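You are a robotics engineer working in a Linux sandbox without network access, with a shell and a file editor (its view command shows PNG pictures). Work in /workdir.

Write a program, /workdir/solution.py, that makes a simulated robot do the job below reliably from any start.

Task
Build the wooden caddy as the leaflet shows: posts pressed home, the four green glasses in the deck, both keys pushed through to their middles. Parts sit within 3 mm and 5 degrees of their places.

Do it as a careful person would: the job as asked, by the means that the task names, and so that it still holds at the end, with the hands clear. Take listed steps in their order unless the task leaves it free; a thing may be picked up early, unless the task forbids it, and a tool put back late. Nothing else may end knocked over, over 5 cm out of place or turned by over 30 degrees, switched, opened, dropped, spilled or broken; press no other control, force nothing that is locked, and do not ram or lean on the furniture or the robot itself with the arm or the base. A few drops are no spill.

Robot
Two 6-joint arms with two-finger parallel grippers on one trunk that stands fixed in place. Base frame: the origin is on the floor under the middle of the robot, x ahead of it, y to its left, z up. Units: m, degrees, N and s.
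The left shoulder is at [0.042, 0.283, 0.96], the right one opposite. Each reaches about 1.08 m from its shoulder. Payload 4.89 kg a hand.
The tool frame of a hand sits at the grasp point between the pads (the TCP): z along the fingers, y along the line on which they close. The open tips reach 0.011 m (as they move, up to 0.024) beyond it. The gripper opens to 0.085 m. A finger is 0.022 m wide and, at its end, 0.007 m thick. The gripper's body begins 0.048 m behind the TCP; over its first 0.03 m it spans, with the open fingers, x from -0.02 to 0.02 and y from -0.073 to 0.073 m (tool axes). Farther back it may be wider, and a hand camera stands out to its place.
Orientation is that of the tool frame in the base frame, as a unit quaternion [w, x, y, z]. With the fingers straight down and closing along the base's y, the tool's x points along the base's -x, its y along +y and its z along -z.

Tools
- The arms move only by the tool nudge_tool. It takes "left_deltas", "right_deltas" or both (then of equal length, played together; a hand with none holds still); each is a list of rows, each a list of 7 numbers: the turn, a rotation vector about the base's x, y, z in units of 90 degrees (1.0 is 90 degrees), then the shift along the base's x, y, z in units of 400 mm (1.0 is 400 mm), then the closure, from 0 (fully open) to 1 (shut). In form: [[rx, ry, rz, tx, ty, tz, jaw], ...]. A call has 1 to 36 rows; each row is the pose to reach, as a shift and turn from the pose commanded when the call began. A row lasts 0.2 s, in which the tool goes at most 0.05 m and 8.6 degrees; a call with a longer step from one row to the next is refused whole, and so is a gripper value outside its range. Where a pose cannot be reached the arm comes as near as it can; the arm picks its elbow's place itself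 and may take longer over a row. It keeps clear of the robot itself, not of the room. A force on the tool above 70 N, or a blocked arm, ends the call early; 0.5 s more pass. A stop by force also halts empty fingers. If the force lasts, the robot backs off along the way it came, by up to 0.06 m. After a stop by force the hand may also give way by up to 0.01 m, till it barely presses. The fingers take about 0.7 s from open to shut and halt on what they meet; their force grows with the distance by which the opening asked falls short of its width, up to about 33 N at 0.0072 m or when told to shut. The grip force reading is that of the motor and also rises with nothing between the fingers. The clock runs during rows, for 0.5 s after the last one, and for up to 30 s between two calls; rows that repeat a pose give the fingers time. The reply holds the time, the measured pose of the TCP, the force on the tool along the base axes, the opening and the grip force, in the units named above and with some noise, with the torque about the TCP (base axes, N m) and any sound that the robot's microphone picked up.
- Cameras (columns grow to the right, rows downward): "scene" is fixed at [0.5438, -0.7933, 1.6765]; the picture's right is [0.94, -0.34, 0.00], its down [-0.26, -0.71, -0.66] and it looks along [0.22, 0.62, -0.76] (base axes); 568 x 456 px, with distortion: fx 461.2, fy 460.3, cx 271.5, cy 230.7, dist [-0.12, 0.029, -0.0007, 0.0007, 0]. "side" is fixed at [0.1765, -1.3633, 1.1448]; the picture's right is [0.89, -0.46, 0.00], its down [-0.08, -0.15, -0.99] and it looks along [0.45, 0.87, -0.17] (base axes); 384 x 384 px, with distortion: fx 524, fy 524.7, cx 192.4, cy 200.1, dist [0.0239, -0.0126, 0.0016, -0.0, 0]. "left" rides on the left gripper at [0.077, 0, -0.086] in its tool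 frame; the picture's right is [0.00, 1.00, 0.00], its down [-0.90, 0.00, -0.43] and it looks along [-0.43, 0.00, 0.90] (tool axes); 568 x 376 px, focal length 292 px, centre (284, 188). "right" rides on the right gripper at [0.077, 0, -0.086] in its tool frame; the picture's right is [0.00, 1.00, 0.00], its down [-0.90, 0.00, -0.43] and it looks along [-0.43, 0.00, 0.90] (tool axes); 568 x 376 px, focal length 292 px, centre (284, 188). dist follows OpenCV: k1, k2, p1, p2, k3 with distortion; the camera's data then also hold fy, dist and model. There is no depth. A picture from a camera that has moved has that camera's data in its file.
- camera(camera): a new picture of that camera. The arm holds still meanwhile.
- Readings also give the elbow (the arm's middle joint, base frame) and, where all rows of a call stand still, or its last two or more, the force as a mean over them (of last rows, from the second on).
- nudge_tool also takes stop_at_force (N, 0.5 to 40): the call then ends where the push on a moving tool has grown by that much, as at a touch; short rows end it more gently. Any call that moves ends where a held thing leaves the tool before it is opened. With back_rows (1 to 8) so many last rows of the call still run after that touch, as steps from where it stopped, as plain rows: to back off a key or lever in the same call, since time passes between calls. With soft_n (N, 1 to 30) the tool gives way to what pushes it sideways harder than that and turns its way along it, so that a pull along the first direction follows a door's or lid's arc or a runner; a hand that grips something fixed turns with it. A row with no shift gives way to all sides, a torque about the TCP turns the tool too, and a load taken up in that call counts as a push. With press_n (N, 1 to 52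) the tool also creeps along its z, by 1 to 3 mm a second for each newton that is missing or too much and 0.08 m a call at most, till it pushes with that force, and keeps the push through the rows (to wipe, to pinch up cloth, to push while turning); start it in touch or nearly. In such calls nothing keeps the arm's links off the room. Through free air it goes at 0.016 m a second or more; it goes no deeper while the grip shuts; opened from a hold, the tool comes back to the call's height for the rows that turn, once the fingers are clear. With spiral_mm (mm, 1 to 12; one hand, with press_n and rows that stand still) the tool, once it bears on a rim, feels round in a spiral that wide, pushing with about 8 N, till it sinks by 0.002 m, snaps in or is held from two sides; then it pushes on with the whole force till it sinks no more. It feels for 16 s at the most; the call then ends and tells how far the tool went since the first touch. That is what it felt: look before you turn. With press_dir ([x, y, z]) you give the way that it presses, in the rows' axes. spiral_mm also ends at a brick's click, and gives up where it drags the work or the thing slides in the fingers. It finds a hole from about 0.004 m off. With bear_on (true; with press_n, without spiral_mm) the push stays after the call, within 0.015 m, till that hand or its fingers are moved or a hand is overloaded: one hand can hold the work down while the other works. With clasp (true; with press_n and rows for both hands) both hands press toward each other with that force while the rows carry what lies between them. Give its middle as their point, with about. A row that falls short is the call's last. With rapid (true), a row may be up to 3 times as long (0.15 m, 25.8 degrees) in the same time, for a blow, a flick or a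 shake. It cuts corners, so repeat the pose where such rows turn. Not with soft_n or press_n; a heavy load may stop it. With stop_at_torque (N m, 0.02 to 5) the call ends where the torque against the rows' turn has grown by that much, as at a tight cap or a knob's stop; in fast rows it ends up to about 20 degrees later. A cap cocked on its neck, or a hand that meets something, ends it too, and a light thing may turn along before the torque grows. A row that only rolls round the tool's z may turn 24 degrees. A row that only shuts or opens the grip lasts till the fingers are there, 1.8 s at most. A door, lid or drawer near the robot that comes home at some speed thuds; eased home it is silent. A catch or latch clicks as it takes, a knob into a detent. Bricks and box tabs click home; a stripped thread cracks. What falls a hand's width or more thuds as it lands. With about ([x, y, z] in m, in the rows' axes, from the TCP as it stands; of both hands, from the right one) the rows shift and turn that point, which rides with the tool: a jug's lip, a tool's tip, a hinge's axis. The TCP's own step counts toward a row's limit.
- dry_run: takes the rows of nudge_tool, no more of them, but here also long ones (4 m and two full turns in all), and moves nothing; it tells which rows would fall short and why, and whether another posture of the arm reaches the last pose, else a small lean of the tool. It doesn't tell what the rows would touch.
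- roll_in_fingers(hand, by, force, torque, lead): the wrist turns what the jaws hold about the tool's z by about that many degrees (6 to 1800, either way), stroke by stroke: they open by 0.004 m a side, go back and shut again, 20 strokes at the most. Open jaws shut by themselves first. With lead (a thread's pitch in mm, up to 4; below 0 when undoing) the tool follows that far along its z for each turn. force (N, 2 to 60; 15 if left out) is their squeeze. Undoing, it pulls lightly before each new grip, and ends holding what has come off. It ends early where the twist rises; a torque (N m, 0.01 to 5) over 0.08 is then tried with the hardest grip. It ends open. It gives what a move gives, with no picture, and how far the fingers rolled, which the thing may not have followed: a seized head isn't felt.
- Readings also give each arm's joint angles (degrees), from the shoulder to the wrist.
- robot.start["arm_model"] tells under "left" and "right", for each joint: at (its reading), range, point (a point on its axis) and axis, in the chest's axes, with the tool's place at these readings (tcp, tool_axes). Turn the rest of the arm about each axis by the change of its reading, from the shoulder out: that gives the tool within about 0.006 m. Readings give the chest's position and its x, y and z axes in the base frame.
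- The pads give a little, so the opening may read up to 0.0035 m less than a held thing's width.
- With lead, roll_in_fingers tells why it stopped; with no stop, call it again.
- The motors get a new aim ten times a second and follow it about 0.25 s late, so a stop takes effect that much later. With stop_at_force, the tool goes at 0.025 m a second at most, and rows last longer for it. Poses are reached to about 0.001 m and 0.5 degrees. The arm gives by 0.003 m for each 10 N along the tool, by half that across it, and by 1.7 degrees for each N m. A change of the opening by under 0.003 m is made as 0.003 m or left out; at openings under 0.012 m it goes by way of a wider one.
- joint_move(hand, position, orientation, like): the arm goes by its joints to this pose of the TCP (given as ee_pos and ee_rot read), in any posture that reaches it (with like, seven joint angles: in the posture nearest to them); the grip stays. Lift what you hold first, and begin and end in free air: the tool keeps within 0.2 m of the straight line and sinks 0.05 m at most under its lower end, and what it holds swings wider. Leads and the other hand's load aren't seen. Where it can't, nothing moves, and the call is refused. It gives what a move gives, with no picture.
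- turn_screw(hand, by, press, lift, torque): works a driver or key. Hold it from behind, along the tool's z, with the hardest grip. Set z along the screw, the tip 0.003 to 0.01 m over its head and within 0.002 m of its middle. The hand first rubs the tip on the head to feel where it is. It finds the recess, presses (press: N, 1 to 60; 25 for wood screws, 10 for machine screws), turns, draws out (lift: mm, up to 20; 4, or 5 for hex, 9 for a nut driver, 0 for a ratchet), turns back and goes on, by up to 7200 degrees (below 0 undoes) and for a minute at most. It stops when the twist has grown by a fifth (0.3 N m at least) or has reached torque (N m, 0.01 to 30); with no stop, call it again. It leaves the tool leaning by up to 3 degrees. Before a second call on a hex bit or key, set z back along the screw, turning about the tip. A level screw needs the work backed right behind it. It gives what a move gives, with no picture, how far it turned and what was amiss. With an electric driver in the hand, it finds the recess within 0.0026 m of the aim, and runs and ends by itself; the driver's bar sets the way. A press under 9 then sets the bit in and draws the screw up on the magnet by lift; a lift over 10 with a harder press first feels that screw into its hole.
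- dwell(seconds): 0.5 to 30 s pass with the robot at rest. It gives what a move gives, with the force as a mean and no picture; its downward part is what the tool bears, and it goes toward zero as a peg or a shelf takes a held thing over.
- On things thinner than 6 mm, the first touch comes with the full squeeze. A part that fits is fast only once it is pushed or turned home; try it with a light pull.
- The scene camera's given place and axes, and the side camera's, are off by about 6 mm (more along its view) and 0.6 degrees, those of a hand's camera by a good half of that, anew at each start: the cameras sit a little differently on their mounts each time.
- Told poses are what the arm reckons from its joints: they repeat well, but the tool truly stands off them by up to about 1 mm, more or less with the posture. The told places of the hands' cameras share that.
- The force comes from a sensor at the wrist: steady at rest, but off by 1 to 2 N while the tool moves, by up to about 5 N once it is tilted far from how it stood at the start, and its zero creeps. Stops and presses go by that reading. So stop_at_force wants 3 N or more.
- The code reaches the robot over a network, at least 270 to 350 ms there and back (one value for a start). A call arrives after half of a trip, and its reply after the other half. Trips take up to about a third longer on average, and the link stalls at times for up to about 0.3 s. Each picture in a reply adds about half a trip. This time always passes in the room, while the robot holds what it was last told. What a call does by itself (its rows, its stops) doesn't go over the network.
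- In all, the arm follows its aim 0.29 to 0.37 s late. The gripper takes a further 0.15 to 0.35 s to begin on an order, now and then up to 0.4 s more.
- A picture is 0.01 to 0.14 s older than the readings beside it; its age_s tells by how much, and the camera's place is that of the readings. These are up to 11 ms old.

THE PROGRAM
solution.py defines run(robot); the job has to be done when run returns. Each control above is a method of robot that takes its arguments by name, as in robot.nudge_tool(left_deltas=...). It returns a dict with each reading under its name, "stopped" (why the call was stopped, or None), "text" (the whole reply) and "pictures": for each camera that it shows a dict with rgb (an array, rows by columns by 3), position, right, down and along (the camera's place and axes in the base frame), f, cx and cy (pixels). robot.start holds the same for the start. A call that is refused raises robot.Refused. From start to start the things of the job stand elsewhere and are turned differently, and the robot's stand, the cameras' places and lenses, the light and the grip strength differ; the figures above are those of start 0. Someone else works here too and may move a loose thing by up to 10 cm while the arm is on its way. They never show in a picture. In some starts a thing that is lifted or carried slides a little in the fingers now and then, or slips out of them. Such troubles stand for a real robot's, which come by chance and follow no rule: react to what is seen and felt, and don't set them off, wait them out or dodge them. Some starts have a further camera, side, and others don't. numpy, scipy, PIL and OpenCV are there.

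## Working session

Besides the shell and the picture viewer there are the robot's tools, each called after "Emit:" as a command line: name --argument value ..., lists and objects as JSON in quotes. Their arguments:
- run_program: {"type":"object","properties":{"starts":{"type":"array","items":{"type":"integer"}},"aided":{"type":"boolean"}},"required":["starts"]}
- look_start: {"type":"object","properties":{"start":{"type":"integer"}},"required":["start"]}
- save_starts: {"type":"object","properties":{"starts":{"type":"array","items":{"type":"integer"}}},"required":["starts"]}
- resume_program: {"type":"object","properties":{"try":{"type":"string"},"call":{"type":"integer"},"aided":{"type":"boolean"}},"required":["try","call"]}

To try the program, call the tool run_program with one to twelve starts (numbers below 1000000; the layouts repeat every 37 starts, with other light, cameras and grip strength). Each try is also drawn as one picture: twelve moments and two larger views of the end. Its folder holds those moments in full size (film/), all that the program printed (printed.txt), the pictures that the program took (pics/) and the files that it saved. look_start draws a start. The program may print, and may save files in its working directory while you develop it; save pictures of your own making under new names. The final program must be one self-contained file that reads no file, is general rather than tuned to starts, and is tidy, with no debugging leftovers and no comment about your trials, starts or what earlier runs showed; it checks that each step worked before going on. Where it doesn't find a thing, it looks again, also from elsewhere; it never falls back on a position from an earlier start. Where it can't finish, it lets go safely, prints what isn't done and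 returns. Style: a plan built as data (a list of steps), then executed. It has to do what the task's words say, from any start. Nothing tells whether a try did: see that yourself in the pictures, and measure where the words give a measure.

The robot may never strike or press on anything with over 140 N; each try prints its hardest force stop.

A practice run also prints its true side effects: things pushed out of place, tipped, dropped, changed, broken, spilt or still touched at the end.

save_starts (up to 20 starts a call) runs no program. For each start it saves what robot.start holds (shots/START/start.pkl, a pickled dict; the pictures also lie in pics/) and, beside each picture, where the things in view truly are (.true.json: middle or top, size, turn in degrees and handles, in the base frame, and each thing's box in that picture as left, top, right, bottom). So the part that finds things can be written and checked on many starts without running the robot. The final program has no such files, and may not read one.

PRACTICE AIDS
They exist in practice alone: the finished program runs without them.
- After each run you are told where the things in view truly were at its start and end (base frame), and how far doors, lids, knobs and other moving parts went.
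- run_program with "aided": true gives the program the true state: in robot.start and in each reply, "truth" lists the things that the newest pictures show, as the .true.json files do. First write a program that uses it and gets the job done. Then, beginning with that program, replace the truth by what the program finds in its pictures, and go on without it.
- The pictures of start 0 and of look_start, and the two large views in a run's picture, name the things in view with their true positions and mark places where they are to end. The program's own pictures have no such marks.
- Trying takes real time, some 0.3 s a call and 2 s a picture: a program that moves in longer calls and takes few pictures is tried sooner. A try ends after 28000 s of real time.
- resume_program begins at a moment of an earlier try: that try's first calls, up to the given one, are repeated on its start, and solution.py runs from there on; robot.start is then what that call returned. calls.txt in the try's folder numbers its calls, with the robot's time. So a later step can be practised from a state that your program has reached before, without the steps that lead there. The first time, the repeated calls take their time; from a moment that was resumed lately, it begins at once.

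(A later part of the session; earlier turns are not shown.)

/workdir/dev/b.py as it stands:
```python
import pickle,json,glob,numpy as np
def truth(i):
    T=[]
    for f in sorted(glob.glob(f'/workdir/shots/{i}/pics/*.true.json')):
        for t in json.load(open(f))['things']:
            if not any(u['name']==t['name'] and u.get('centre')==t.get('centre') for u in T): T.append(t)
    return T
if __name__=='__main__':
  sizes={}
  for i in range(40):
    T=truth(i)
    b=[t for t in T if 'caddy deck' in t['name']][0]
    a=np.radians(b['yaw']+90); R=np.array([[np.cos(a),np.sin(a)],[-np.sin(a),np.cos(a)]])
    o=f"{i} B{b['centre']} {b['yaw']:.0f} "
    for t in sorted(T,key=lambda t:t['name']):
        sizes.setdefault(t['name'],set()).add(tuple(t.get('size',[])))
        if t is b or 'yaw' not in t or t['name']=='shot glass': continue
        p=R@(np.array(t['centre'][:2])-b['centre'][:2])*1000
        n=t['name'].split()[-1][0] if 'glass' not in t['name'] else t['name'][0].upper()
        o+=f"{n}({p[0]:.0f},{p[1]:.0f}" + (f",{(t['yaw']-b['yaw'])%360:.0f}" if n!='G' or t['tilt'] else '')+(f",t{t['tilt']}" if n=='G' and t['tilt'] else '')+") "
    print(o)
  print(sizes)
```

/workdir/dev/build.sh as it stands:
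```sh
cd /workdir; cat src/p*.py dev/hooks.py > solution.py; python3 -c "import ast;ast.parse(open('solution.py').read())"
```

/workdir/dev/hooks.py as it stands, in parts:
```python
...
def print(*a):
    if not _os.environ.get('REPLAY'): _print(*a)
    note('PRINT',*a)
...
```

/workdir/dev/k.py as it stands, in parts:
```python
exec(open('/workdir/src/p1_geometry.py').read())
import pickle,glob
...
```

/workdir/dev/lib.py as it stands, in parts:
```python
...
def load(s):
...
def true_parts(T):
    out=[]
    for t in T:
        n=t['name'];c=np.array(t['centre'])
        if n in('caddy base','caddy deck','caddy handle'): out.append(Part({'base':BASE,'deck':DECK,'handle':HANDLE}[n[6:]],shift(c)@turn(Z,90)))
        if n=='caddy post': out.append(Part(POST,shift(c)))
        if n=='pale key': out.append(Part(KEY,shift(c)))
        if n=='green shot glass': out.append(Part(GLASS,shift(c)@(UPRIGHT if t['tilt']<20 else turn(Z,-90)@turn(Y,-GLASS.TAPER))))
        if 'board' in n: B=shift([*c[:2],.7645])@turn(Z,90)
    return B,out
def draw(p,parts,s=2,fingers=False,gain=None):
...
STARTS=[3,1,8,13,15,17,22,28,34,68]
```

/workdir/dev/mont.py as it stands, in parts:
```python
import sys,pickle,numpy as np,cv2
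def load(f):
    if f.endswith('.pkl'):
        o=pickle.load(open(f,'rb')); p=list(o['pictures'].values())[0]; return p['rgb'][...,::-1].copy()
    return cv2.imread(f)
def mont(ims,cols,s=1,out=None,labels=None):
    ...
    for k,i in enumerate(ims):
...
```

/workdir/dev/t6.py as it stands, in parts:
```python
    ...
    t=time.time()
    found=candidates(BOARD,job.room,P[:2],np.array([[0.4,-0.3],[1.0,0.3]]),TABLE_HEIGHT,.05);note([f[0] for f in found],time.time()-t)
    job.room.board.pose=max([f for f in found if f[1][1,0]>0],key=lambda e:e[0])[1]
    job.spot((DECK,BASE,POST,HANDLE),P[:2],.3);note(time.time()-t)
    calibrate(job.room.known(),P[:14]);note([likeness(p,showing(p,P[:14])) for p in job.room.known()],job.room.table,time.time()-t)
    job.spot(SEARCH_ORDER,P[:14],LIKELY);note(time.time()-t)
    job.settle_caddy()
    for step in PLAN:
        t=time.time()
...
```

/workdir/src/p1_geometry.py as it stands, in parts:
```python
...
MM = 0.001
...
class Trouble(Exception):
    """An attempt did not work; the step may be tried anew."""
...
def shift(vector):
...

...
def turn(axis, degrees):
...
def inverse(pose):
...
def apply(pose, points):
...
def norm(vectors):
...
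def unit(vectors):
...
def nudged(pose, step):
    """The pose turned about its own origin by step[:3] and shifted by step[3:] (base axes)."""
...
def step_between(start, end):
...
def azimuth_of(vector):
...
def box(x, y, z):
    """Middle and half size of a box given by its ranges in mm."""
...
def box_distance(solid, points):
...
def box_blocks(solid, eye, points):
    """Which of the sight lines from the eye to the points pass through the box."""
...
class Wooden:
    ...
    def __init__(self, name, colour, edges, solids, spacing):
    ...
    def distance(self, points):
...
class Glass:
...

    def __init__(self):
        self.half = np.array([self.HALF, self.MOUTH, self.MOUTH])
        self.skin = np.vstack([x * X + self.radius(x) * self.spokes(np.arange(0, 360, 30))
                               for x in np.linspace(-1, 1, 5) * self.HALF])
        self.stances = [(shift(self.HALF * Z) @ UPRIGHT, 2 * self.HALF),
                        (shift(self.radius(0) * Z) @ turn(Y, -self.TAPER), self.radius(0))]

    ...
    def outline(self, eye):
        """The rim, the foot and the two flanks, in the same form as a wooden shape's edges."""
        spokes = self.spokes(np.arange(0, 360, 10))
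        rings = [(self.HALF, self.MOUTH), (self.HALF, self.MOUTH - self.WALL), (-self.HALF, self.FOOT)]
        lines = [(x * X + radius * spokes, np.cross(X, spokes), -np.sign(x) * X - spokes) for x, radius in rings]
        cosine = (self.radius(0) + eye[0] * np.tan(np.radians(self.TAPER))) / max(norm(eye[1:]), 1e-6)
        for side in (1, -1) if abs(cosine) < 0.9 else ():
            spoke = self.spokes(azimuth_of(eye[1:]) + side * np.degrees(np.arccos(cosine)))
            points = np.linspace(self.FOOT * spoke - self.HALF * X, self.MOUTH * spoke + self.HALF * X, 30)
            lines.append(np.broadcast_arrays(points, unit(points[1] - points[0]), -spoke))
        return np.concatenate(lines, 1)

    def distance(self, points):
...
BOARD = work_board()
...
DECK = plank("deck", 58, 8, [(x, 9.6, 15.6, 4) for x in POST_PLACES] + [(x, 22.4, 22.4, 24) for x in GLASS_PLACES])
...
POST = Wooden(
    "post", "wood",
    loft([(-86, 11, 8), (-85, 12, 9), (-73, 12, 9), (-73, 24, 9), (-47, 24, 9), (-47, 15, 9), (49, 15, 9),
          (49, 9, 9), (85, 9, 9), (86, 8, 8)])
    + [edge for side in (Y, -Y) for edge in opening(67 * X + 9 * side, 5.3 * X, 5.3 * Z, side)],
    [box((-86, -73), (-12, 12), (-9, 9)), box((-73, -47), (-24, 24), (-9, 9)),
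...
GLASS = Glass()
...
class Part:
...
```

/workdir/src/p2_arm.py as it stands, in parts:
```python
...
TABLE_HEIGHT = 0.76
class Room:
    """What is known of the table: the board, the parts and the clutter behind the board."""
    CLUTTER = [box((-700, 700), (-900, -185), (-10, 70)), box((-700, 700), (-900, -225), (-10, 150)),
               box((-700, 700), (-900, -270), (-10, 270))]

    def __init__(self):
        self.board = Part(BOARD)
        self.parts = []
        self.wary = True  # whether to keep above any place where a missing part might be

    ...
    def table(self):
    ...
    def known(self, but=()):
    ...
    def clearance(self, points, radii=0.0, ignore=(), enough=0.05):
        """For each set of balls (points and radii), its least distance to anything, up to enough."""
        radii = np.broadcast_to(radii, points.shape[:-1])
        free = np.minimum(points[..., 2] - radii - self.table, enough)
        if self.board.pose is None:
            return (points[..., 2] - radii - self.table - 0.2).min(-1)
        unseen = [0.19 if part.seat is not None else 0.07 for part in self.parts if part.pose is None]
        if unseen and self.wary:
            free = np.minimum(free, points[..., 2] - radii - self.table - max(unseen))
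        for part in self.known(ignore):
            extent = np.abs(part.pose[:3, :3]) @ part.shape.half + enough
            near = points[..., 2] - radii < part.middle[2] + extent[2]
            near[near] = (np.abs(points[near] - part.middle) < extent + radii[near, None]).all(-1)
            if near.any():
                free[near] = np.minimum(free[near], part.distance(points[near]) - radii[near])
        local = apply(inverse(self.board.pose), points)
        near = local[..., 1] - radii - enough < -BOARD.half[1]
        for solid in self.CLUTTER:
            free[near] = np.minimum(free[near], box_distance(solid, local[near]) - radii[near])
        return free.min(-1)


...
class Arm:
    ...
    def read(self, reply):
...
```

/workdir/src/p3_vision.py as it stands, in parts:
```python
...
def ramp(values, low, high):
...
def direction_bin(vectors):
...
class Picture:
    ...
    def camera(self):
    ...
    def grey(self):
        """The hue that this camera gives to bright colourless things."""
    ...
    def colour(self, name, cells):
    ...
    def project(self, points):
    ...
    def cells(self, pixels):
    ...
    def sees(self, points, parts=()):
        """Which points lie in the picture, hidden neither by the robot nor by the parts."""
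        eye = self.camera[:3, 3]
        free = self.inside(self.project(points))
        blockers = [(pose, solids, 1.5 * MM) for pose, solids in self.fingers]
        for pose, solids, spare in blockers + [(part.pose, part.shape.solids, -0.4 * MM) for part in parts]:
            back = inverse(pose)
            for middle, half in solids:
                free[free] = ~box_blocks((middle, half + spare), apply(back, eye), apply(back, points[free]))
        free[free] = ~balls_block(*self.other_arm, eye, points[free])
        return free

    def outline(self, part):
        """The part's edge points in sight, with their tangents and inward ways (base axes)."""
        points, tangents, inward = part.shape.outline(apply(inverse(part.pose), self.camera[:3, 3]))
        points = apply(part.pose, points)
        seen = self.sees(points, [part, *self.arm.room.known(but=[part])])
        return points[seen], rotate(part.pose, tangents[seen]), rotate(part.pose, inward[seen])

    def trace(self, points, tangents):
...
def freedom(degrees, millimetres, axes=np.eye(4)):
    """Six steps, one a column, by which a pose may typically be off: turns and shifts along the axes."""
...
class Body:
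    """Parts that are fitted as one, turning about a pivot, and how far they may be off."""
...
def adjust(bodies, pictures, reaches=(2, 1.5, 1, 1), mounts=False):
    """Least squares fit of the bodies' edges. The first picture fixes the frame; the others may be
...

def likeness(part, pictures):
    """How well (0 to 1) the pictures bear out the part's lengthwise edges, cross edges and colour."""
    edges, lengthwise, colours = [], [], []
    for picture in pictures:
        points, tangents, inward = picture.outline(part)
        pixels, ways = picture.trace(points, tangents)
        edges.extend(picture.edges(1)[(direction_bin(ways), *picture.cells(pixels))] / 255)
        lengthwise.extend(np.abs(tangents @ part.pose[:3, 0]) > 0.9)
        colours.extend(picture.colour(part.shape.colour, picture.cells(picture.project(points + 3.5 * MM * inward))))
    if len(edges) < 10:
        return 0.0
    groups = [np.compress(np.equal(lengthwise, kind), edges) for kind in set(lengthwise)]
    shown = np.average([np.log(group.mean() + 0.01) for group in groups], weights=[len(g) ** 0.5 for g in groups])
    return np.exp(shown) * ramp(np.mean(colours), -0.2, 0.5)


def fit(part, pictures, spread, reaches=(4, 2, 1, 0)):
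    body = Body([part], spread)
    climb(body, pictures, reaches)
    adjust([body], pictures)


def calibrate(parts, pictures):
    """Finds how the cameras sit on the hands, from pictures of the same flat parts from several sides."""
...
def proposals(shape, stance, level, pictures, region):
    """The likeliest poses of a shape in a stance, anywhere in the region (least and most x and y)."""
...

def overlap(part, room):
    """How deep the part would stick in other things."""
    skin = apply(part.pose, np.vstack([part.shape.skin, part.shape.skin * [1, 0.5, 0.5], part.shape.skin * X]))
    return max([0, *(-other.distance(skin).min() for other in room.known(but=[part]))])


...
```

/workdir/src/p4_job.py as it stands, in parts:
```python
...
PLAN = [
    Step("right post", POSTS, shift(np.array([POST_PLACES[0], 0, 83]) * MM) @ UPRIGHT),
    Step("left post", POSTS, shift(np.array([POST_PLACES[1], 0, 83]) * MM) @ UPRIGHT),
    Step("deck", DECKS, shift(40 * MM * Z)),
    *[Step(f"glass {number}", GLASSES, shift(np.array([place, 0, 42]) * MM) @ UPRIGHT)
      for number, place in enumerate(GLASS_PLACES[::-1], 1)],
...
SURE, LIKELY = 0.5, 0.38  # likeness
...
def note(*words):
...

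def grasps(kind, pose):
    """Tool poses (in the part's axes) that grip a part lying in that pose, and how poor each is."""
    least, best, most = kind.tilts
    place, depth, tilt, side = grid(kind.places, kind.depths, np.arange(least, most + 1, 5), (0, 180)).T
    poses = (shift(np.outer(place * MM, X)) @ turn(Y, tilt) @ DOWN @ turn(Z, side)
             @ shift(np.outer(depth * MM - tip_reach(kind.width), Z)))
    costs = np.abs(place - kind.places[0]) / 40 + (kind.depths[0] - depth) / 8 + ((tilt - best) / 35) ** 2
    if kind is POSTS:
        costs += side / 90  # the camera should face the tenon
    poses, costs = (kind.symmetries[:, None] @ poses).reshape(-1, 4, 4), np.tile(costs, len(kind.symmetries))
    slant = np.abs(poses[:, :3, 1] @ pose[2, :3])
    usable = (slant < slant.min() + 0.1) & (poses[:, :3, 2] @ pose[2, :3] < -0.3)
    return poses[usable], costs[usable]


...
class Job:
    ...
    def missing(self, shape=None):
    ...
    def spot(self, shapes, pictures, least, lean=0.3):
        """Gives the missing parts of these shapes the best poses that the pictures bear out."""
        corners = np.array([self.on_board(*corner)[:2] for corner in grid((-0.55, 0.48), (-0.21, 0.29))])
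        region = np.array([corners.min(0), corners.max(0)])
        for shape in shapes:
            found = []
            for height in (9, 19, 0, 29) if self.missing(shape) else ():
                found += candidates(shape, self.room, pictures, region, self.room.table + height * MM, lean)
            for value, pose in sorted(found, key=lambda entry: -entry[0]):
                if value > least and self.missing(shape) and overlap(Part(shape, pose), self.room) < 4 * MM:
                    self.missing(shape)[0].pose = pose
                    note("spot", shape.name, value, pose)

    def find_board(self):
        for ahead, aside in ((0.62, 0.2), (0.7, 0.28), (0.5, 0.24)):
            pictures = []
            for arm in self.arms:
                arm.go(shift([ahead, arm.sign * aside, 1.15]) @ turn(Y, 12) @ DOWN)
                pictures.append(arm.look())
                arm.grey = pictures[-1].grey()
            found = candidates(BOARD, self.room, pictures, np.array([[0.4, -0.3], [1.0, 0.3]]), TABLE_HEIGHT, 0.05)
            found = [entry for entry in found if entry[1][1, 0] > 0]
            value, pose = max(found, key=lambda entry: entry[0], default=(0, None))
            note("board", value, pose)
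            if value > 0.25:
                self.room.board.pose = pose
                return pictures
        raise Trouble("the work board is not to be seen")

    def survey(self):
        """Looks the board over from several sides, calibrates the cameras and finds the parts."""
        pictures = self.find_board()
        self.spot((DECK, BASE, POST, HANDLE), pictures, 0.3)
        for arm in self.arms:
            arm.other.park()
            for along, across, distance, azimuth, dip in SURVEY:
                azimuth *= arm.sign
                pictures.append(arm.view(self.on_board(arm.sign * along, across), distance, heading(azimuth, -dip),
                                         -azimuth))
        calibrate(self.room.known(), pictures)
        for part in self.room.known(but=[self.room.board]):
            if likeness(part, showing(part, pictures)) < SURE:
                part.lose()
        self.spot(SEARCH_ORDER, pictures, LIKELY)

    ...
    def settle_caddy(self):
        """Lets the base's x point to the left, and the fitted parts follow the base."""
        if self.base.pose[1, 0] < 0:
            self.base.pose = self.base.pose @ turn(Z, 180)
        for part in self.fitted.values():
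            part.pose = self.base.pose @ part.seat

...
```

```bash
cd /workdir && python3 - <<'E'
s=open('src/p3_vision.py').read()
old=s[s.index('def likeness('):s.index('def fit(')]
new='''def likeness(part, pictures):
    """How well (0 to 1) the pictures bear out the part's lengthwise edges, cross edges and colour."""
    edges, lengthwise, within, around = [], [], [], [0.0]
    for picture in pictures:
        points, tangents, inward = picture.outline(part)
        pixels, ways = picture.trace(points, tangents)
        edges.extend(picture.edges(1)[(direction_bin(ways), *picture.cells(pixels))] / 255)
        lengthwise.extend(np.abs(tangents @ part.pose[:3, 0]) > 0.9)
        beside = points - 4.5 * MM * inward
        for values, probes in (within, points + 3.5 * MM * inward), (around, beside[picture.bare(beside, part)]):
            values.extend(picture.colour(part.shape.colour, picture.cells(picture.project(probes))))
    if len(edges) < 10:
        return 0.0
    groups = [np.compress(np.equal(lengthwise, kind), edges) for kind in set(lengthwise)]
    shown = np.average([np.log(group.mean() + 0.01) for group in groups], weights=[len(g) ** 0.5 for g in groups])
    return np.exp(shown) * ramp(np.mean(within), -0.2, 0.5) * ramp(np.mean(around), 1.3, 0.2)


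'''
s=s.replace(old,new)
s=s.replace('''    def outline(self, part):''','''    def bare(self, points, part):
        """Which sight lines pass by this part and by all other parts, down to the board or the table."""
        rays = unit(points - self.camera[:3, 3])
        missed = part.distance(points + np.linspace(-0.05, 0.05, 15)[:, None, None] * rays).min(0) > MM
        return missed & self.sees(points + rays, self.arm.room.known(but=[self.arm.room.board]))

    def outline(self, part):''')
old=s[s.index('def overlap('):]
new='''def rests(part, room, leeway):
    """Whether the part would lie on something without sticking in anything."""
    skin = apply(part.pose, np.vstack([part.shape.skin * [1, share, share] for share in (1, 0.5, 0)]))
    gaps = [other.distance(skin).min() for other in room.known(but=[part])]
    return abs(min(skin[:, 2].min() - room.table, *gaps)) < leeway


def share_seen(part, picture):
    facing = part.shape.outline(apply(inverse(part.pose), picture.camera[:3, 3]))[0]
    return len(picture.outline(part)[0]) / len(facing)


def showing(part, pictures):
    """The nearest few of the pictures that show most of the part."""
    shares = np.array([share_seen(part, picture) for picture in pictures])
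    good = [picture for picture, share in zip(pictures, shares) if share > max(0.4, 0.6 * shares.max())]
    return sorted(good, key=lambda picture: norm(picture.camera[:3, 3] - part.middle))[:4]


def candidates(shape, room, pictures, region, floor, lean):
    """Fitted poses, with their likeness, of such parts resting at about the height of that floor."""
    found = []
    for stance, level in shape.stances:
        poses = proposals(shape, shift(floor * Z) @ stance, floor + level, pictures, region)
        poses = [pose for pose in poses if rests(Part(shape, pose), room, (3 + 3 * lean) * MM)][:6]
        if shape is GLASS and stance[2, 0] < 0.5:
            poses += [nudged(pose, np.array([0, 0, np.pi, 0, 0, 0])) for pose in poses]
        for pose in poses:
            part = Part(shape, pose)
            views = showing(part, pictures)
            if views:
                fit(part, views, freedom((lean, lean, 0.16 / shape.half[0]), (3, 3, lean), turn(Z, azimuth_of(pose[:3, 0]))))
                found.append((likeness(part, views), part.pose))
    return found


'''
s=s.replace(old,new)
s=s.replace('''            back = inverse(pose)
            for middle, half in solids:
                free[free] = ~box_blocks((middle, half + spare), apply(back, eye), apply(back, points[free]))
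''','''            if len(solids) and free.any():
                back, (middles, halves) = inverse(pose), np.swapaxes(solids, 0, 1)[:, :, None]
                free[free] = ~box_blocks((middles, halves + spare), apply(back, eye), apply(back, points[free])).any(0)
''')
open('src/p3_vision.py','w').write(s)
s=open('src/p4_job.py').read()
old=s[s.index('        for shape in shapes:\n            found'):s.index('    def find_board')]
new='''        for shape in shapes:
            found = []
            for height, enough in (9, SURE), (19, SURE), (0, SURE), (29, least):
                if self.missing(shape):
                    found += candidates(shape, self.room, pictures, region, self.room.table + height * MM, lean)
                for value, pose in sorted(found, key=lambda entry: -entry[0]):
                    if value > enough and self.missing(shape) and rests(Part(shape, pose), self.room, 3 * MM):
                        self.missing(shape)[0].pose = pose
                        note("spot", shape.name, value, pose)

'''
s=s.replace(old,new)
old=s[s.index('            found = candidates(BOARD'):s.index('        raise Trouble("the work board')]
new='''            stance, level = BOARD.stances[0]
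            for pose in proposals(BOARD, shift(TABLE_HEIGHT * Z) @ stance, TABLE_HEIGHT + level, pictures,
                                  np.array([[0.4, -0.3], [1.0, 0.3]]))[:1]:
                self.room.board.pose = leftward(pose)
                calibrate([self.room.board], pictures)
                note("board", likeness(self.room.board, pictures), self.room.board.pose)
                if likeness(self.room.board, pictures) > 0.3:
                    return pictures
            self.room.board.pose = None
'''
s=s.replace(old,new)
s=s.replace('''        if self.base.pose[1, 0] < 0:
            self.base.pose = self.base.pose @ turn(Z, 180)
''','''        self.base.pose = leftward(self.base.pose)
''').replace('''def grasps(''','''def leftward(pose):
    return pose if pose[1, 0] > 0 else pose @ turn(Z, 180)


def grasps(''')
open('src/p4_job.py','w').write(s)
s=open('dev/t6.py').read()
old=s[s.index('    found=cand'):s.index('    job.spot((DECK')]
s=s.replace(old,'''    st,lev=BOARD.stances[0];job.room.board.pose=leftward(proposals(BOARD,shift(.76*Z)@st,.76+lev,P[:2],np.array([[0.4,-0.3],[1.0,0.3]]))[0])
    calibrate([job.room.board],P[:2]);note('START',s,likeness(job.room.board,P[:2]),step_between(B,job.room.board.pose))
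''').replace("    job.settle_caddy()\n    for step in PLAN:","    note('err',[min(norm(p.middle-q.middle) for q in parts if q.shape is p.shape)*1000 if p.pose is not None else 'MISSING' for p in job.room.parts]);job.settle_caddy()\n    for step in PLAN if os.environ.get('PL') else []:")
open('dev/t6.py','w').write(s)
E
python3 dev/t6.py 3 1 8 13 15 17 22 28 34 68 | awk '$2=="spot"{printf "%s %s ",$3,$4;next}{print}'
```

```text
#0 START 3 0.31 <-0.00 0.00 -0.00|-1.20 -0.98 0.60>
deck 0.75 base 0.84 post 0.74 post 0.74 handle 0.82 #0 2.91
#0 [0.57 0.80 0.81 0.76 0.81 0.82] 0.76 4.89
key 0.56 key 0.53 glass 0.67 glass 0.57 glass 0.58 glass 0.49 #0 14.0
#0 err [0.90 0.84 1.12 1.34 1.08 1.36 1.18 1.79 0.84 0.50 0.61]
#0 START 1 0.47 <0.00 -0.00 -0.096|-0.74 -2.09 0.26>
deck 0.75 base 0.80 post 0.69 post 0.67 handle 0.59 #0 2.47
#0 [0.76 0.84 0.75 0.72 0.83 0.81] 0.76 4.25
key 0.60 key 0.59 glass 0.53 glass 0.51 glass 0.48 glass 0.44 #0 12.6
#0 err [1.73 1.04 1.28 1.79 1.62 1.55 1.83 1.63 1.93 1.40 1.48]
#0 START 8 0.43 <0.00 0.00 -0.020|4.13 -0.95 0.052>
deck 0.82 base 0.83 post 0.72 post 0.71 handle 0.82 #0 3.58
#0 [0.71 0.82 0.78 0.71 0.83 0.82] 0.76 5.36
key 0.58 key 0.55 glass 0.55 glass 0.52 glass 0.58 glass 0.58 #0 12.5
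#0 err [0.95 0.50 0.73 0.56 0.95 1.00 0.95 0.90 0.41 1.15 0.98]
#0 START 13 0.46 <-0.006 0.00 0.007|2.62 -0.34 0.090>
deck 0.74 base 0.81 post 0.80 post 0.76 handle 0.83 #0 2.97
#0 [0.74 0.79 0.78 0.76 0.64 0.76] 0.76 4.89
key 0.56 key 0.53 glass 0.58 glass 0.58 glass 0.61 glass 0.58 #0 12.2
#0 err [1.02 0.86 1.09 2.52 1.37 0.93 1.29 1.35 0.60 0.91 0.74]
#0 START 15 0.55 <0.012 0.007 0.024|-2.23 0.71 0.18>
deck 0.75 base 0.82 post 0.76 post 0.74 handle 0.65 #0 2.37
#0 [0.80 0.83 0.75 0.76 0.84 0.80] 0.76 4.20
key 0.59 key 0.58 glass 0.55 glass 0.50 glass 0.60 glass 0.42 #0 13.0
#0 err [1.97 1.70 1.54 1.84 1.73 1.66 1.56 4.38 2.37 2.09 2.09]
#0 START 17 0.54 <0.007 -0.005 0.12|-0.90 1.43 0.37>
deck 0.77 base 0.80 post 0.73 post 0.73 handle 0.68 #0 2.44
#0 [0.81 0.81 0.77 0.74 0.84 0.80] 0.76 4.47
key 0.61 key 0.60 glass 0.63 glass 0.58 glass 0.60 glass 0.58 #0 12.8
#0 err [1.70 0.98 1.05 1.73 1.79 1.60 1.82 1.15 2.22 1.71 1.57]
#0 START 22 0.40 <-0.00 0.00 -0.061|0.11 -0.60 0.23>
deck 0.60 base 0.83 post 0.75 post 0.56 handle 0.81 #0 4.81
#0 [0.62 0.84 0.00 0.37 0.52 0.82] 0.76 6.73
key 0.53 key 0.52 glass 0.73 glass 0.68 glass 0.62 glass 0.60 #0 15.1
#0 err [1.24 1.66 23.3 57.6 1.24 1.02 1.69 1.58 1.15 1.32 1.56]
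#0 START 28 0.47 <0.005 -0.00 -0.060|0.17 -0.23 -0.32>
deck 0.76 base 0.83 post 0.83 post 0.76 handle 0.85 #0 2.92
#0 [0.74 0.86 0.81 0.77 0.77 0.84] 0.76 4.78
key 0.60 key 0.59 glass 0.67 glass 0.59 glass 0.63 glass 0.48 #0 13.1
#0 err [1.65 0.88 0.94 2.25 1.65 1.57 1.48 1.98 1.38 1.54 1.63]
#0 START 34 0.44 <0.008 -0.00 0.25|1.26 0.85 -0.080>
deck 0.53 base 0.83 post 0.78 post 0.75 handle 0.84 #0 3.26
#0 [0.56 0.85 0.80 0.76 0.54 0.82] 0.76 5.26
key 0.58 key 0.57 glass 0.72 glass 0.54 glass 0.62 glass 0.62 #0 12.3
#0 err [1.24 0.82 0.96 57.9 1.56 1.18 1.10 0.99 1.05 1.25 1.08]
#0 START 68 0.47 <0.00 -0.00 0.090|2.16 -0.077 0.058>
deck 0.76 base 0.85 post 0.74 post 0.72 handle 0.83 #0 3.14
#0 [0.79 0.87 0.82 0.77 0.85 0.81] 0.76 5.30
key 0.60 key 0.59 glass 0.62 glass 0.55 glass 0.48 glass 0.41 #0 14.7
#0 err [1.20 0.62 0.83 1.15 1.27 0.96 1.27 479.0 0.94 1.08 1.09]
```

```bash
cd /workdir && cat > dev/t7.py <<'E'
exec(open('dev/lib.py').read())
ims=[]
for s,i in [(15,15),(68,14),(3,15),(68,13)]:
    room,A,P,T=load(s);B,parts=true_parts(T);room.board.pose=B;room.parts=parts
    for p in P[:2]: p.arm.grey=p.grey()
    wood=[p for p in parts if p.shape.colour=='wood'];calibrate(wood,P[:14])
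    fit(room.board,P[:14],freedom((.05,.05,1),(3,3,2)));print(step_between(B,room.board.pose)*1000,likeness(room.board,P[:14]),likeness(room.board,P[:2]))
    ims.append(draw(P[i],room.known(),1.7))
mont(ims,2)
E
python3 dev/t7.py
```

```text
[-0.26  0.23 -1.73  0.4  -0.48 -0.06] 0.8024904824731081 0.8266639536680142
[-0.55  0.21 -0.48  0.23 -0.79 -0.04] 0.8154732164874297 0.8562298281084506
[-0.38  0.69 -0.56 -0.04 -0.69 -0.03] 0.743551940474328 0.5658042056182749
[-0.55  0.21 -0.48  0.23 -0.79 -0.04] 0.8154732164874297 0.8562298281084506
```

View /workdir/v/m.png

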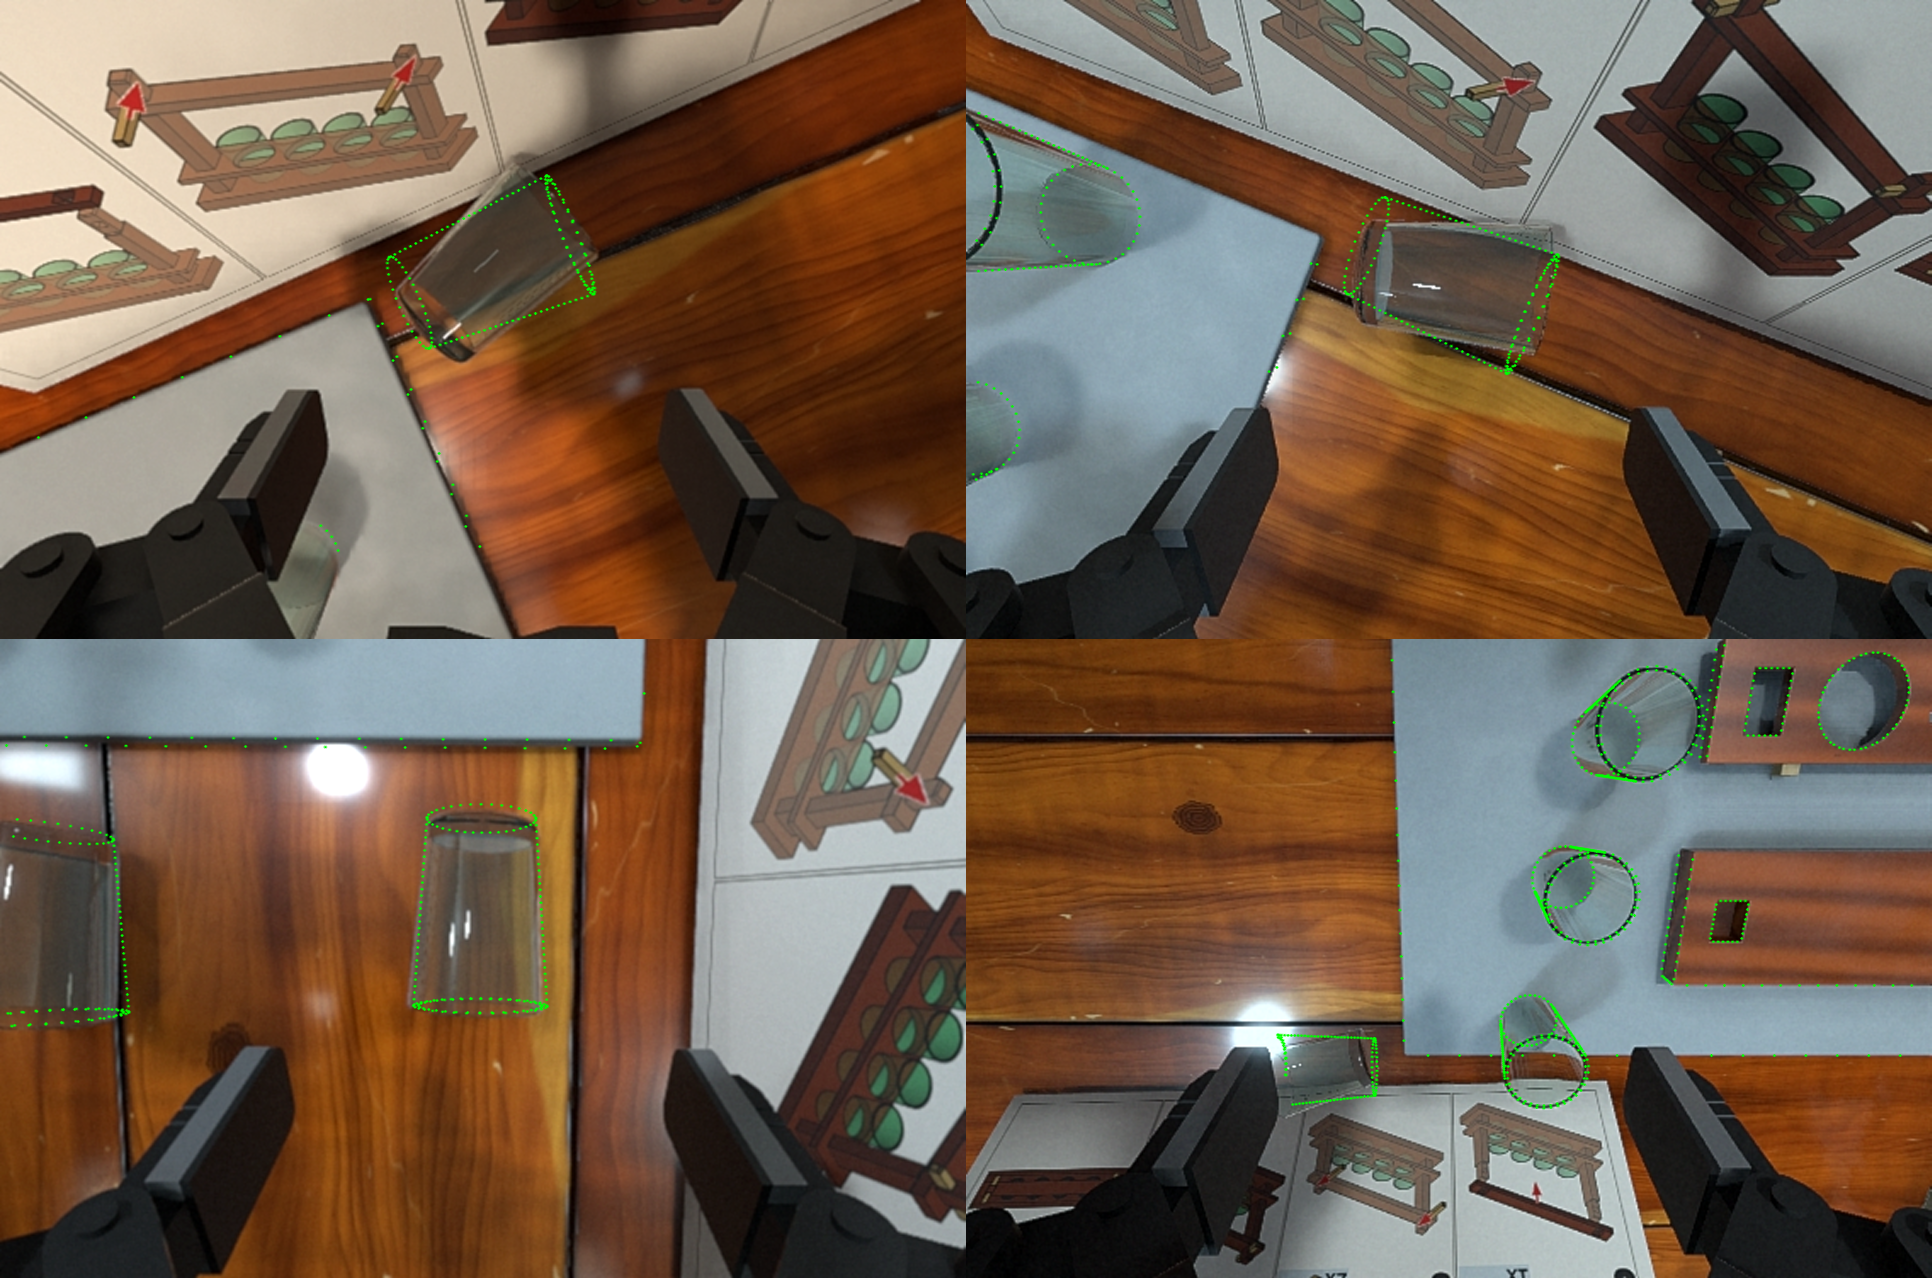

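```bash
cd /workdir && cat > dev/t8.py <<'E'
exec(open('dev/lib.py').read())
from b import truth
for i in range(37):
    T=truth(i);d=np.array([t for t in T if t['name']=='caddy deck'][0]['centre']);o=f'{i} {d[:2]} '
    for t in T:
        p=(np.array(t['centre'])-d)*1000-[215,0,0]
        if 'leaflet' in t['name']: o+=f"L({p[0]-96.5:.0f},{p[1]:.0f},{t['yaw']:.0f}) "
        if 'front wall' in t['name']: o+=f"C({p[0]:.0f},{p[1]:.0f}) "
        if 'jug' in t['name']: o+=f"J({p[0]:.0f},{p[1]:.0f}) "
        if 'tare' in t['name']: o+=f"T({p[0]:.0f},{p[1]:.0f}) "
        if 'green' in t['name'] and p[0]>-50: o+=f"G({p[0]:.0f},{p[1]:.0f},t{t['tilt']}) "
    print(o)
for s in STARTS[:6]:
  for zs in (0.3,1,10):
    room,A,P,T=load(s);B,parts=true_parts(T);room.board.pose=B;room.parts=parts
    wood=[p for p in parts if p.shape.colour=='wood'];t0=[p.pose for p in wood]
    calibrate(wood,P[:14])
    for p,q in zip(wood,t0): p.pose[2,3]=q[2,3]
    adjust([Body([p],freedom((.05,.05,2),(5,5,zs))) for p in wood],P[:14],(2,2,2,2,1.5,1.5,1,1,1),True)
    e=np.array([step_between(q,p.pose)*np.repeat([57.3,1000],3) for p,q in zip(wood,t0)])
    print(s,zs,e.mean(0)[2:],e[:,5])
E
python3 dev/t8.py
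```

```text
0 [ 0.69 -0.02] T(-56,415) 
1 [0.54 0.03] C(29,180) 
2 [0.58 0.03] G(-25,-294,t0) T(-56,415) C(29,180) 
3 [ 0.73 -0.02] C(29,180) 
4 [0.58 0.08] T(-56,415) C(29,180) L(36,-394,-92) 
5 [ 0.64 -0.02] T(-56,415) C(29,180) 
6 [0.54 0.03] T(-56,415) C(29,180) 
7 [ 0.69 -0.02] 
8 [0.64 0.03] T(-56,415) C(29,180) 
9 [0.69 0.08] G(-35,-252,t0) 
10 [0.69 0.03] G(-36,-318,t0) T(-56,415) 
11 [0.58 0.03] C(29,180) T(-56,415) 
12 [0.64 0.03] T(-56,415) C(29,180) 
13 [0.58 0.03] T(-56,415) C(29,180) L(26,-391,-92) 
14 [0.58 0.03] G(-48,-284,t0) C(29,180) T(-56,415) L(35,-401,-88) 
15 [0.58 0.08] G(-8,-380,t86) L(21,-398,-89) C(29,180) 
16 [0.69 0.08] G(-30,-278,t0) T(-56,415) C(29,180) 
17 [0.54 0.08] C(29,180) T(-56,415) 
18 [ 0.58 -0.02] G(-50,-250,t0) T(-56,415) C(29,180) 
19 [0.58 0.03] C(29,180) T(-56,415) 
20 [0.58 0.03] L(23,-391,-90) C(29,180) T(-56,415) 
21 [0.58 0.03] C(29,180) L(27,-391,-89) T(-56,415) 
22 [ 0.69 -0.02] T(-56,415) 
23 [0.69 0.03] G(-31,-270,t0) C(29,180) T(-56,415) 
24 [ 0.58 -0.02] G(-30,-282,t0) L(35,-389,-90) T(-56,415) 
25 [0.64 0.08] 
26 [ 0.69 -0.02] G(-20,-249,t0) T(-56,415) C(29,180) 
27 [0.69 0.08] G(-29,-241,t0) L(38,-399,-88) 
28 [0.58 0.03] G(-17,-287,t0) T(-56,415) C(29,180) 
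29 [0.73 0.03] G(-40,-389,t87) 
30 [ 0.58 -0.02] G(-27,-269,t0) C(29,180) T(-56,415) 
31 [0.69 0.03] G(3,-382,t86) G(-26,-247,t0) T(-56,415) C(29,180) 
32 [ 0.73 -0.02] 
33 [ 0.54 -0.02] C(29,180) T(-56,415) 
34 [ 0.64 -0.02] G(-18,-381,t86) C(29,180) 
35 [ 0.54 -0.02] G(-25,-290,t0) C(29,180) T(-56,415) 
36 [0.58 0.03] G(-50,-250,t0) C(29,180) T(-56,415) 
3 0.3 [-0.02 -0.22 -0.29 -0.03] [ 0.    0.05 -0.12  0.01 -0.07]
3 1 [-0.02 -0.2  -0.29 -0.16] [-0.12 -0.06 -0.31 -0.12 -0.21]
3 10 [-0.01 -0.18 -0.32 -0.35] [-0.28 -0.21 -0.63 -0.26 -0.37]
1 0.3 [ 0.04 -0.19 -0.18  0.02] [ 0.04 -0.04 -0.12  0.12  0.08]
1 1 [ 0.05 -0.22 -0.18  0.11] [ 0.15  0.06 -0.12  0.25  0.19]
1 10 [ 0.05 -0.25 -0.17  0.22] [ 0.26  0.17 -0.02  0.37  0.31]
8 0.3 [-0.02  0.39 -0.12 -0.03] [ 0.04 -0.03 -0.17 -0.02  0.04]
8 1 [-0.01  0.42 -0.16 -0.19] [-0.1  -0.17 -0.45 -0.16 -0.09]
8 10 [-0.02  0.46 -0.16 -0.42] [-0.29 -0.37 -0.72 -0.43 -0.29]
13 0.3 [ 0.01 -0.03  0.03 -0.04] [-0.03 -0.08 -0.08  0.04 -0.05]
13 1 [ 0.01  0.01  0.03 -0.23] [-0.22 -0.27 -0.31 -0.13 -0.24]
13 10 [ 0.01  0.06  0.01 -0.46] [-0.44 -0.48 -0.56 -0.34 -0.45]
15 0.3 [-0.07  0.24 -0.15 -0.02] [-0.01 -0.07 -0.08  0.    0.03]
15 1 [-0.07  0.26 -0.14 -0.15] [-0.12 -0.18 -0.26 -0.11 -0.07]
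15 10 [-0.07  0.3  -0.16 -0.29] [-0.25 -0.32 -0.41 -0.25 -0.21]
17 0.3 [ 0.05 -0.22  0.24 -0.01] [-0.09 -0.1   0.05  0.15 -0.04]
17 1 [ 0.04 -0.2   0.24 -0.02] [-0.13 -0.15  0.08  0.15 -0.08]
17 10 [ 0.04 -0.19  0.24 -0.04] [-0.15 -0.17  0.06  0.14 -0.1 ]
```

```bash
cd /workdir && python3 - <<'E'
s=open('src/p1_geometry.py').read()
s=s.replace("-np.sign(x) * X - spokes) for","-2 * (np.sign(x) * X + spokes)) for")
open('src/p1_geometry.py','w').write(s)
s=open('src/p2_arm.py').read()
old=s[s.index('    """What is known of the table'):s.index('    def __init__(self):\n        self.board')]
s=s.replace(old,'''    """What is known of the table: the board, the parts, and the space behind the board to keep out of."""
    BEHIND = [(shift([0, -0.19, -0.0045]) @ turn(X, -55), box((-700, 700), (-330, 0), (-300, 0))),  # the leaflet
              (np.eye(4), box((-150, 700), (-900, -195), (-10, 70)))]  # the carton

''')
old=s[s.index('        for solid in self.CLUTTER'):s.index('        return free.min(-1)')]
s=s.replace(old,'''        for pose, solid in self.BEHIND:
            free[near] = np.minimum(free[near], box_distance(solid, apply(inverse(pose), local[near])) - radii[near])
''')
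open('src/p2_arm.py','w').write(s)
s=open('src/p4_job.py').read()
s=s.replace("(9, SURE), (19, SURE), (0, SURE), (29, least)","(9, 1), (19, 1), (0, SURE), (29, least)")
s=s.replace("        calibrate(self.room.known(), pictures)\n","        calibrate(self.room.known(but=[self.room.board]), pictures)\n        fit(self.room.board, pictures, freedom((0.02, 0.02, 0.5), (3, 3, 1)))\n")
open('src/p4_job.py','w').write(s)
s=open('dev/t6.py').read()
s=s.replace("calibrate(job.room.known(),P[:14]);","calibrate(job.room.known(but=[job.room.board]),P[:14]);fit(job.room.board,P[:14],freedom((0.02, 0.02, 0.5), (3, 3, 1)));note([step_between(min([q for q in parts if q.shape is p.shape],key=lambda q:norm(p.middle-q.middle)).pose,p.pose if p.shape is POST else leftward(p.pose)) for p in job.room.known()[1:4]]);")
open('dev/t6.py','w').write(s)
E
python3 dev/t6.py 1 15 22 34 68 | awk '$2=="spot"{printf "%s %s ",$3,$4;next}{print}'
```

```text
#0 START 1 0.47 <0.00 -0.00 -0.096|-0.74 -2.09 0.26>
deck 0.83 base 0.80 post 0.69 post 0.68 handle 0.79 #0 6.09
#0 [<-0.062 0.041 0.011|0.18 -0.37 0.27> <0.010 0.012 0.040|-0.38 -0.018 0.37> <0.070 -0.013 0.043|-0.33 0.30 0.026>]
#0 [0.76 0.82 0.75 0.71 0.82 0.81] 0.76 8.28
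key 0.61 key 0.59 glass 0.54 glass 0.53 glass 0.52 glass 0.47 #0 16.8
#0 err [0.50 0.53 0.45 0.46 0.92 1.12 1.03 0.96 0.59 0.67 0.71]
#0 START 15 0.55 <0.012 0.007 0.024|-2.23 0.71 0.18>
deck 0.84 base 0.82 post 0.76 post 0.74 handle 0.81 #0 5.53
#0 [<-0.073 0.033 -0.076|0.34 -0.56 0.053> <0.093 -0.019 -0.051|0.42 0.18 -0.21> <0.00 0.022 -0.054|0.24 0.057 -0.067>]
#0 [0.80 0.82 0.75 0.77 0.82 0.81] 0.76 7.64
key 0.58 key 0.57 glass 0.60 glass 0.60 glass 0.57 glass 0.42 #0 16.8
#0 err [0.66 0.50 0.25 0.34 0.59 0.56 0.82 3.93 0.24 0.91 1.08]
#0 START 22 0.40 <-0.00 0.00 -0.061|0.11 -0.60 0.23>
deck 0.83 base 0.83 post 0.75 post 0.75 handle 0.81 #0 6.66
#0 [<0.054 -0.00 -0.032|0.69 -0.27 0.018> <0.023 0.059 0.015|0.46 0.36 0.11> <0.080 -0.046 0.036|0.46 0.80 -0.049>]
#0 [0.66 0.84 0.76 0.74 0.84 0.82] 0.76 9.26
key 0.53 key 0.51 glass 0.77 glass 0.71 glass 0.62 glass 0.62 #0 18.0
#0 err [0.74 0.59 0.92 0.37 0.65 8.79 1.45 1.30 0.25 1.04 1.47]
#0 START 34 0.44 <0.008 -0.00 0.25|1.26 0.85 -0.080>
deck 0.84 base 0.83 post 0.78 post 0.75 handle 0.84 #0 6.64
#0 [<-0.036 -0.064 -0.026|0.52 -0.35 -0.13> <0.038 -0.079 -0.053|0.24 0.13 -0.20> <0.059 0.00 0.067|0.30 0.41 -0.30>]
#0 [0.67 0.84 0.80 0.76 0.85 0.82] 0.76 8.93
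key 0.58 key 0.57 glass 0.70 glass 0.62 glass 0.62 glass 0.59 #0 16.8
#0 err [0.64 0.34 0.59 0.36 1.09 0.53 0.68 0.63 0.36 0.89 0.76]
#0 START 68 0.47 <0.00 -0.00 0.090|2.16 -0.077 0.058>
deck 0.85 base 0.85 post 0.74 post 0.72 handle 0.83 #0 6.29
#0 [<-0.10 -0.017 -0.016|0.27 -0.75 0.038> <0.045 0.073 0.023|-0.10 -0.30 -0.10> <0.076 -0.036 0.055|-0.10 -0.092 -0.44>]
#0 [0.78 0.87 0.82 0.77 0.85 0.80] 0.76 8.39
key 0.61 key 0.60 glass 0.71 glass 0.57 glass 0.52 glass 0.44 #0 16.6
#0 err [0.80 0.33 0.46 0.68 1.02 0.26 0.80 478.8 0.68 0.60 0.50]
```

```bash
cd /workdir && python3 - <<'E'
s=open('src/p3_vision.py').read()
old=s[s.index('def rests('):s.index('def share_seen')]
s=s.replace(old,'''def rests(part, room, leeway):
    """Whether the part would be borne on both sides of its middle without sticking in anything."""
    skin = apply(part.pose, np.vstack([part.shape.skin * [1, share, share] for share in (1, 0.5, 0)]))
    gaps = np.min([skin[:, 2] - room.table, *(other.distance(skin) for other in room.known(but=[part]))], 0)
    bearings = (skin[gaps < leeway] - part.middle)[:, :2] @ part.pose[:2, 0]
    return abs(gaps.min()) < leeway and bearings.min() < leeway and bearings.max() > -leeway


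''')
open('src/p3_vision.py','w').write(s)
E
sh dev/build.sh
```

```text
(no output)
```

Emit:
run_program --starts '[1,3]' --aided true

```text
start 1: the program ran to its end; ended at 190 s after 68 calls; force stops 0; side effects: none; picture: runs/009_start1/film.png
truly, at the start (base frame, m): pale key middle [0.69, 0.315, 0.784], turned -90.0 degrees; pale key middle [0.69, 0.255, 0.784], turned -90.0 degrees; caddy deck middle [0.535, 0.03, 0.783], turned -90.0 degrees; caddy handle middle [0.455, 0.03, 0.785], turned -90.0 degrees; green shot glass middle [0.655, -0.297, 0.801], turned 131.0 degrees; green shot glass middle [0.589, -0.216, 0.801], turned -134.0 degrees; green shot glass middle [0.521, -0.293, 0.801], turned -88.0 degrees; green shot glass middle [0.7, -0.22, 0.801], turned -90.0 degrees; caddy post middle [0.518, 0.325, 0.778], turned 9.0 degrees; caddy post middle [0.518, 0.247, 0.778], turned 9.0 degrees; table carton top flap middle [0.805, 0.21, 0.828], turned to -0.0 degrees (shut 0.0, open 100.0); table carton front wall middle [0.779, 0.21, 0.795], turned to -0.0 degrees (shut 0.0, open 90.0); table carton slotted tuck middle [0.832, 0.21, 0.818], turned to 0.0 degrees (shut 0.0, open 80.0); shot glass middle [0.86, 0.287, 0.794], turned -90.0 degrees; table carton lid middle [0.926, 0.21, 0.862], turned to 11.9 degrees (shut 0.0, open 100.0); shot glass middle [0.86, 0.236, 0.794], turned 57.0 degrees
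truly, at the end (base frame, m): pale key middle [0.69, 0.315, 0.784], turned -90.0 degrees; pale key middle [0.69, 0.255, 0.784], turned -90.0 degrees; caddy deck middle [0.535, 0.03, 0.783], turned -90.0 degrees; caddy handle middle [0.455, 0.03, 0.785], turned -90.0 degrees; green shot glass middle [0.655, -0.297, 0.801], turned 131.0 degrees; green shot glass middle [0.589, -0.216, 0.801], turned -134.0 degrees; green shot glass middle [0.521, -0.293, 0.801], turned -88.0 degrees; green shot glass middle [0.7, -0.22, 0.801], turned -90.0 degrees; caddy post middle [0.518, 0.325, 0.778], turned 152.0 degrees; caddy post middle [0.518, 0.247, 0.778], turned 152.0 degrees
truly, parts that move: table carton top flap turns from 0 (shut) to 100 (open) degrees: -0 at the start, -0 to -0 on the way, -0 at the end; table carton front wall turns from 0 (shut) to 90 (open) degrees: -0 at the start, -0 to -0 on the way, -0 at the end; table carton slotted tuck turns from 0 (shut) to 80 (open) degrees: 0 at the start, 0 to 0 on the way, 0 at the end; table carton lid turns from 0 (shut) to 100 (open) degrees: 11.9 at the start, 11.9 to 11.9 on the way, 11.9 at the end; kitchen scale tare button slides from 0 (shut) to 2 (open) mm: -0 at the start, -0 to -0 on the way, -0 at the end
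right post: the fingers missed the post
right post: the fingers missed the post
right post: the fingers missed the post

start 3: the program ran to its end; ended at 195 s after 68 calls; force stops 0; side effects: none; picture: runs/009_start3/film.png
truly, at the start (base frame, m): pale key middle [0.89, 0.265, 0.784], turned -90.0 degrees; pale key middle [0.89, 0.205, 0.784], turned -90.0 degrees; caddy deck middle [0.735, -0.02, 0.783], turned -90.0 degrees; caddy handle middle [0.655, -0.02, 0.785], turned -90.0 degrees; green shot glass middle [0.696, -0.29, 0.801], turned 178.0 degrees; green shot glass middle [0.807, -0.283, 0.801], turned -101.0 degrees; green shot glass middle [0.741, -0.418, 0.781], turned 174.0 degrees; green shot glass middle [0.892, -0.413, 0.781], turned 19.0 degrees; caddy post middle [0.718, 0.275, 0.778], turned -2.0 degrees; caddy post middle [0.718, 0.197, 0.778], turned -2.0 degrees; long grey work board middle [0.78, -0.02, 0.769], turned -90.0 degrees; caddy base middle [0.85, -0.02, 0.779], turned -90.0 degrees; table carton front wall middle [0.979, 0.16, 0.795], turned to -0.0 degrees (shut 0.0, open 90.0); table carton top flap middle [1.005, 0.16, 0.828], turned to -0.0 degrees (shut 0.0, open 100.0); table carton slotted tuck middle [1.032, 0.16, 0.818], turned to 0.0 degrees (shut 0.0, open 80.0)
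truly, at the end (base frame, m): pale key middle [0.89, 0.265, 0.784], turned -90.0 degrees; pale key middle [0.89, 0.205, 0.784], turned -90.0 degrees; caddy deck middle [0.735, -0.02, 0.783], turned -90.0 degrees; caddy handle middle [0.655, -0.02, 0.785], turned -90.0 degrees; green shot glass middle [0.696, -0.29, 0.801], turned 178.0 degrees; green shot glass middle [0.807, -0.283, 0.801], turned -101.0 degrees; green shot glass middle [0.741, -0.418, 0.781], turned 174.0 degrees; green shot glass middle [0.892, -0.413, 0.781], turned 19.0 degrees; caddy post middle [0.718, 0.274, 0.778], turned -129.0 degrees; caddy post middle [0.718, 0.197, 0.778], turned -2.0 degrees
truly, parts that move: table carton front wall turns from 0 (shut) to 90 (open) degrees: -0 at the start, -0 to -0 on the way, -0 at the end; table carton top flap turns from 0 (shut) to 100 (open) degrees: -0 at the start, -0 to -0 on the way, -0 at the end; table carton slotted tuck turns from 0 (shut) to 80 (open) degrees: 0 at the start, 0 to 0 on the way, 0 at the end; kitchen scale tare button slides from 0 (shut) to 2 (open) mm: -0 at the start, -0 to -0 on the way, -0 at the end
right post: the fingers missed the post
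right post: the fingers missed the post
right post: the fingers missed the post
```

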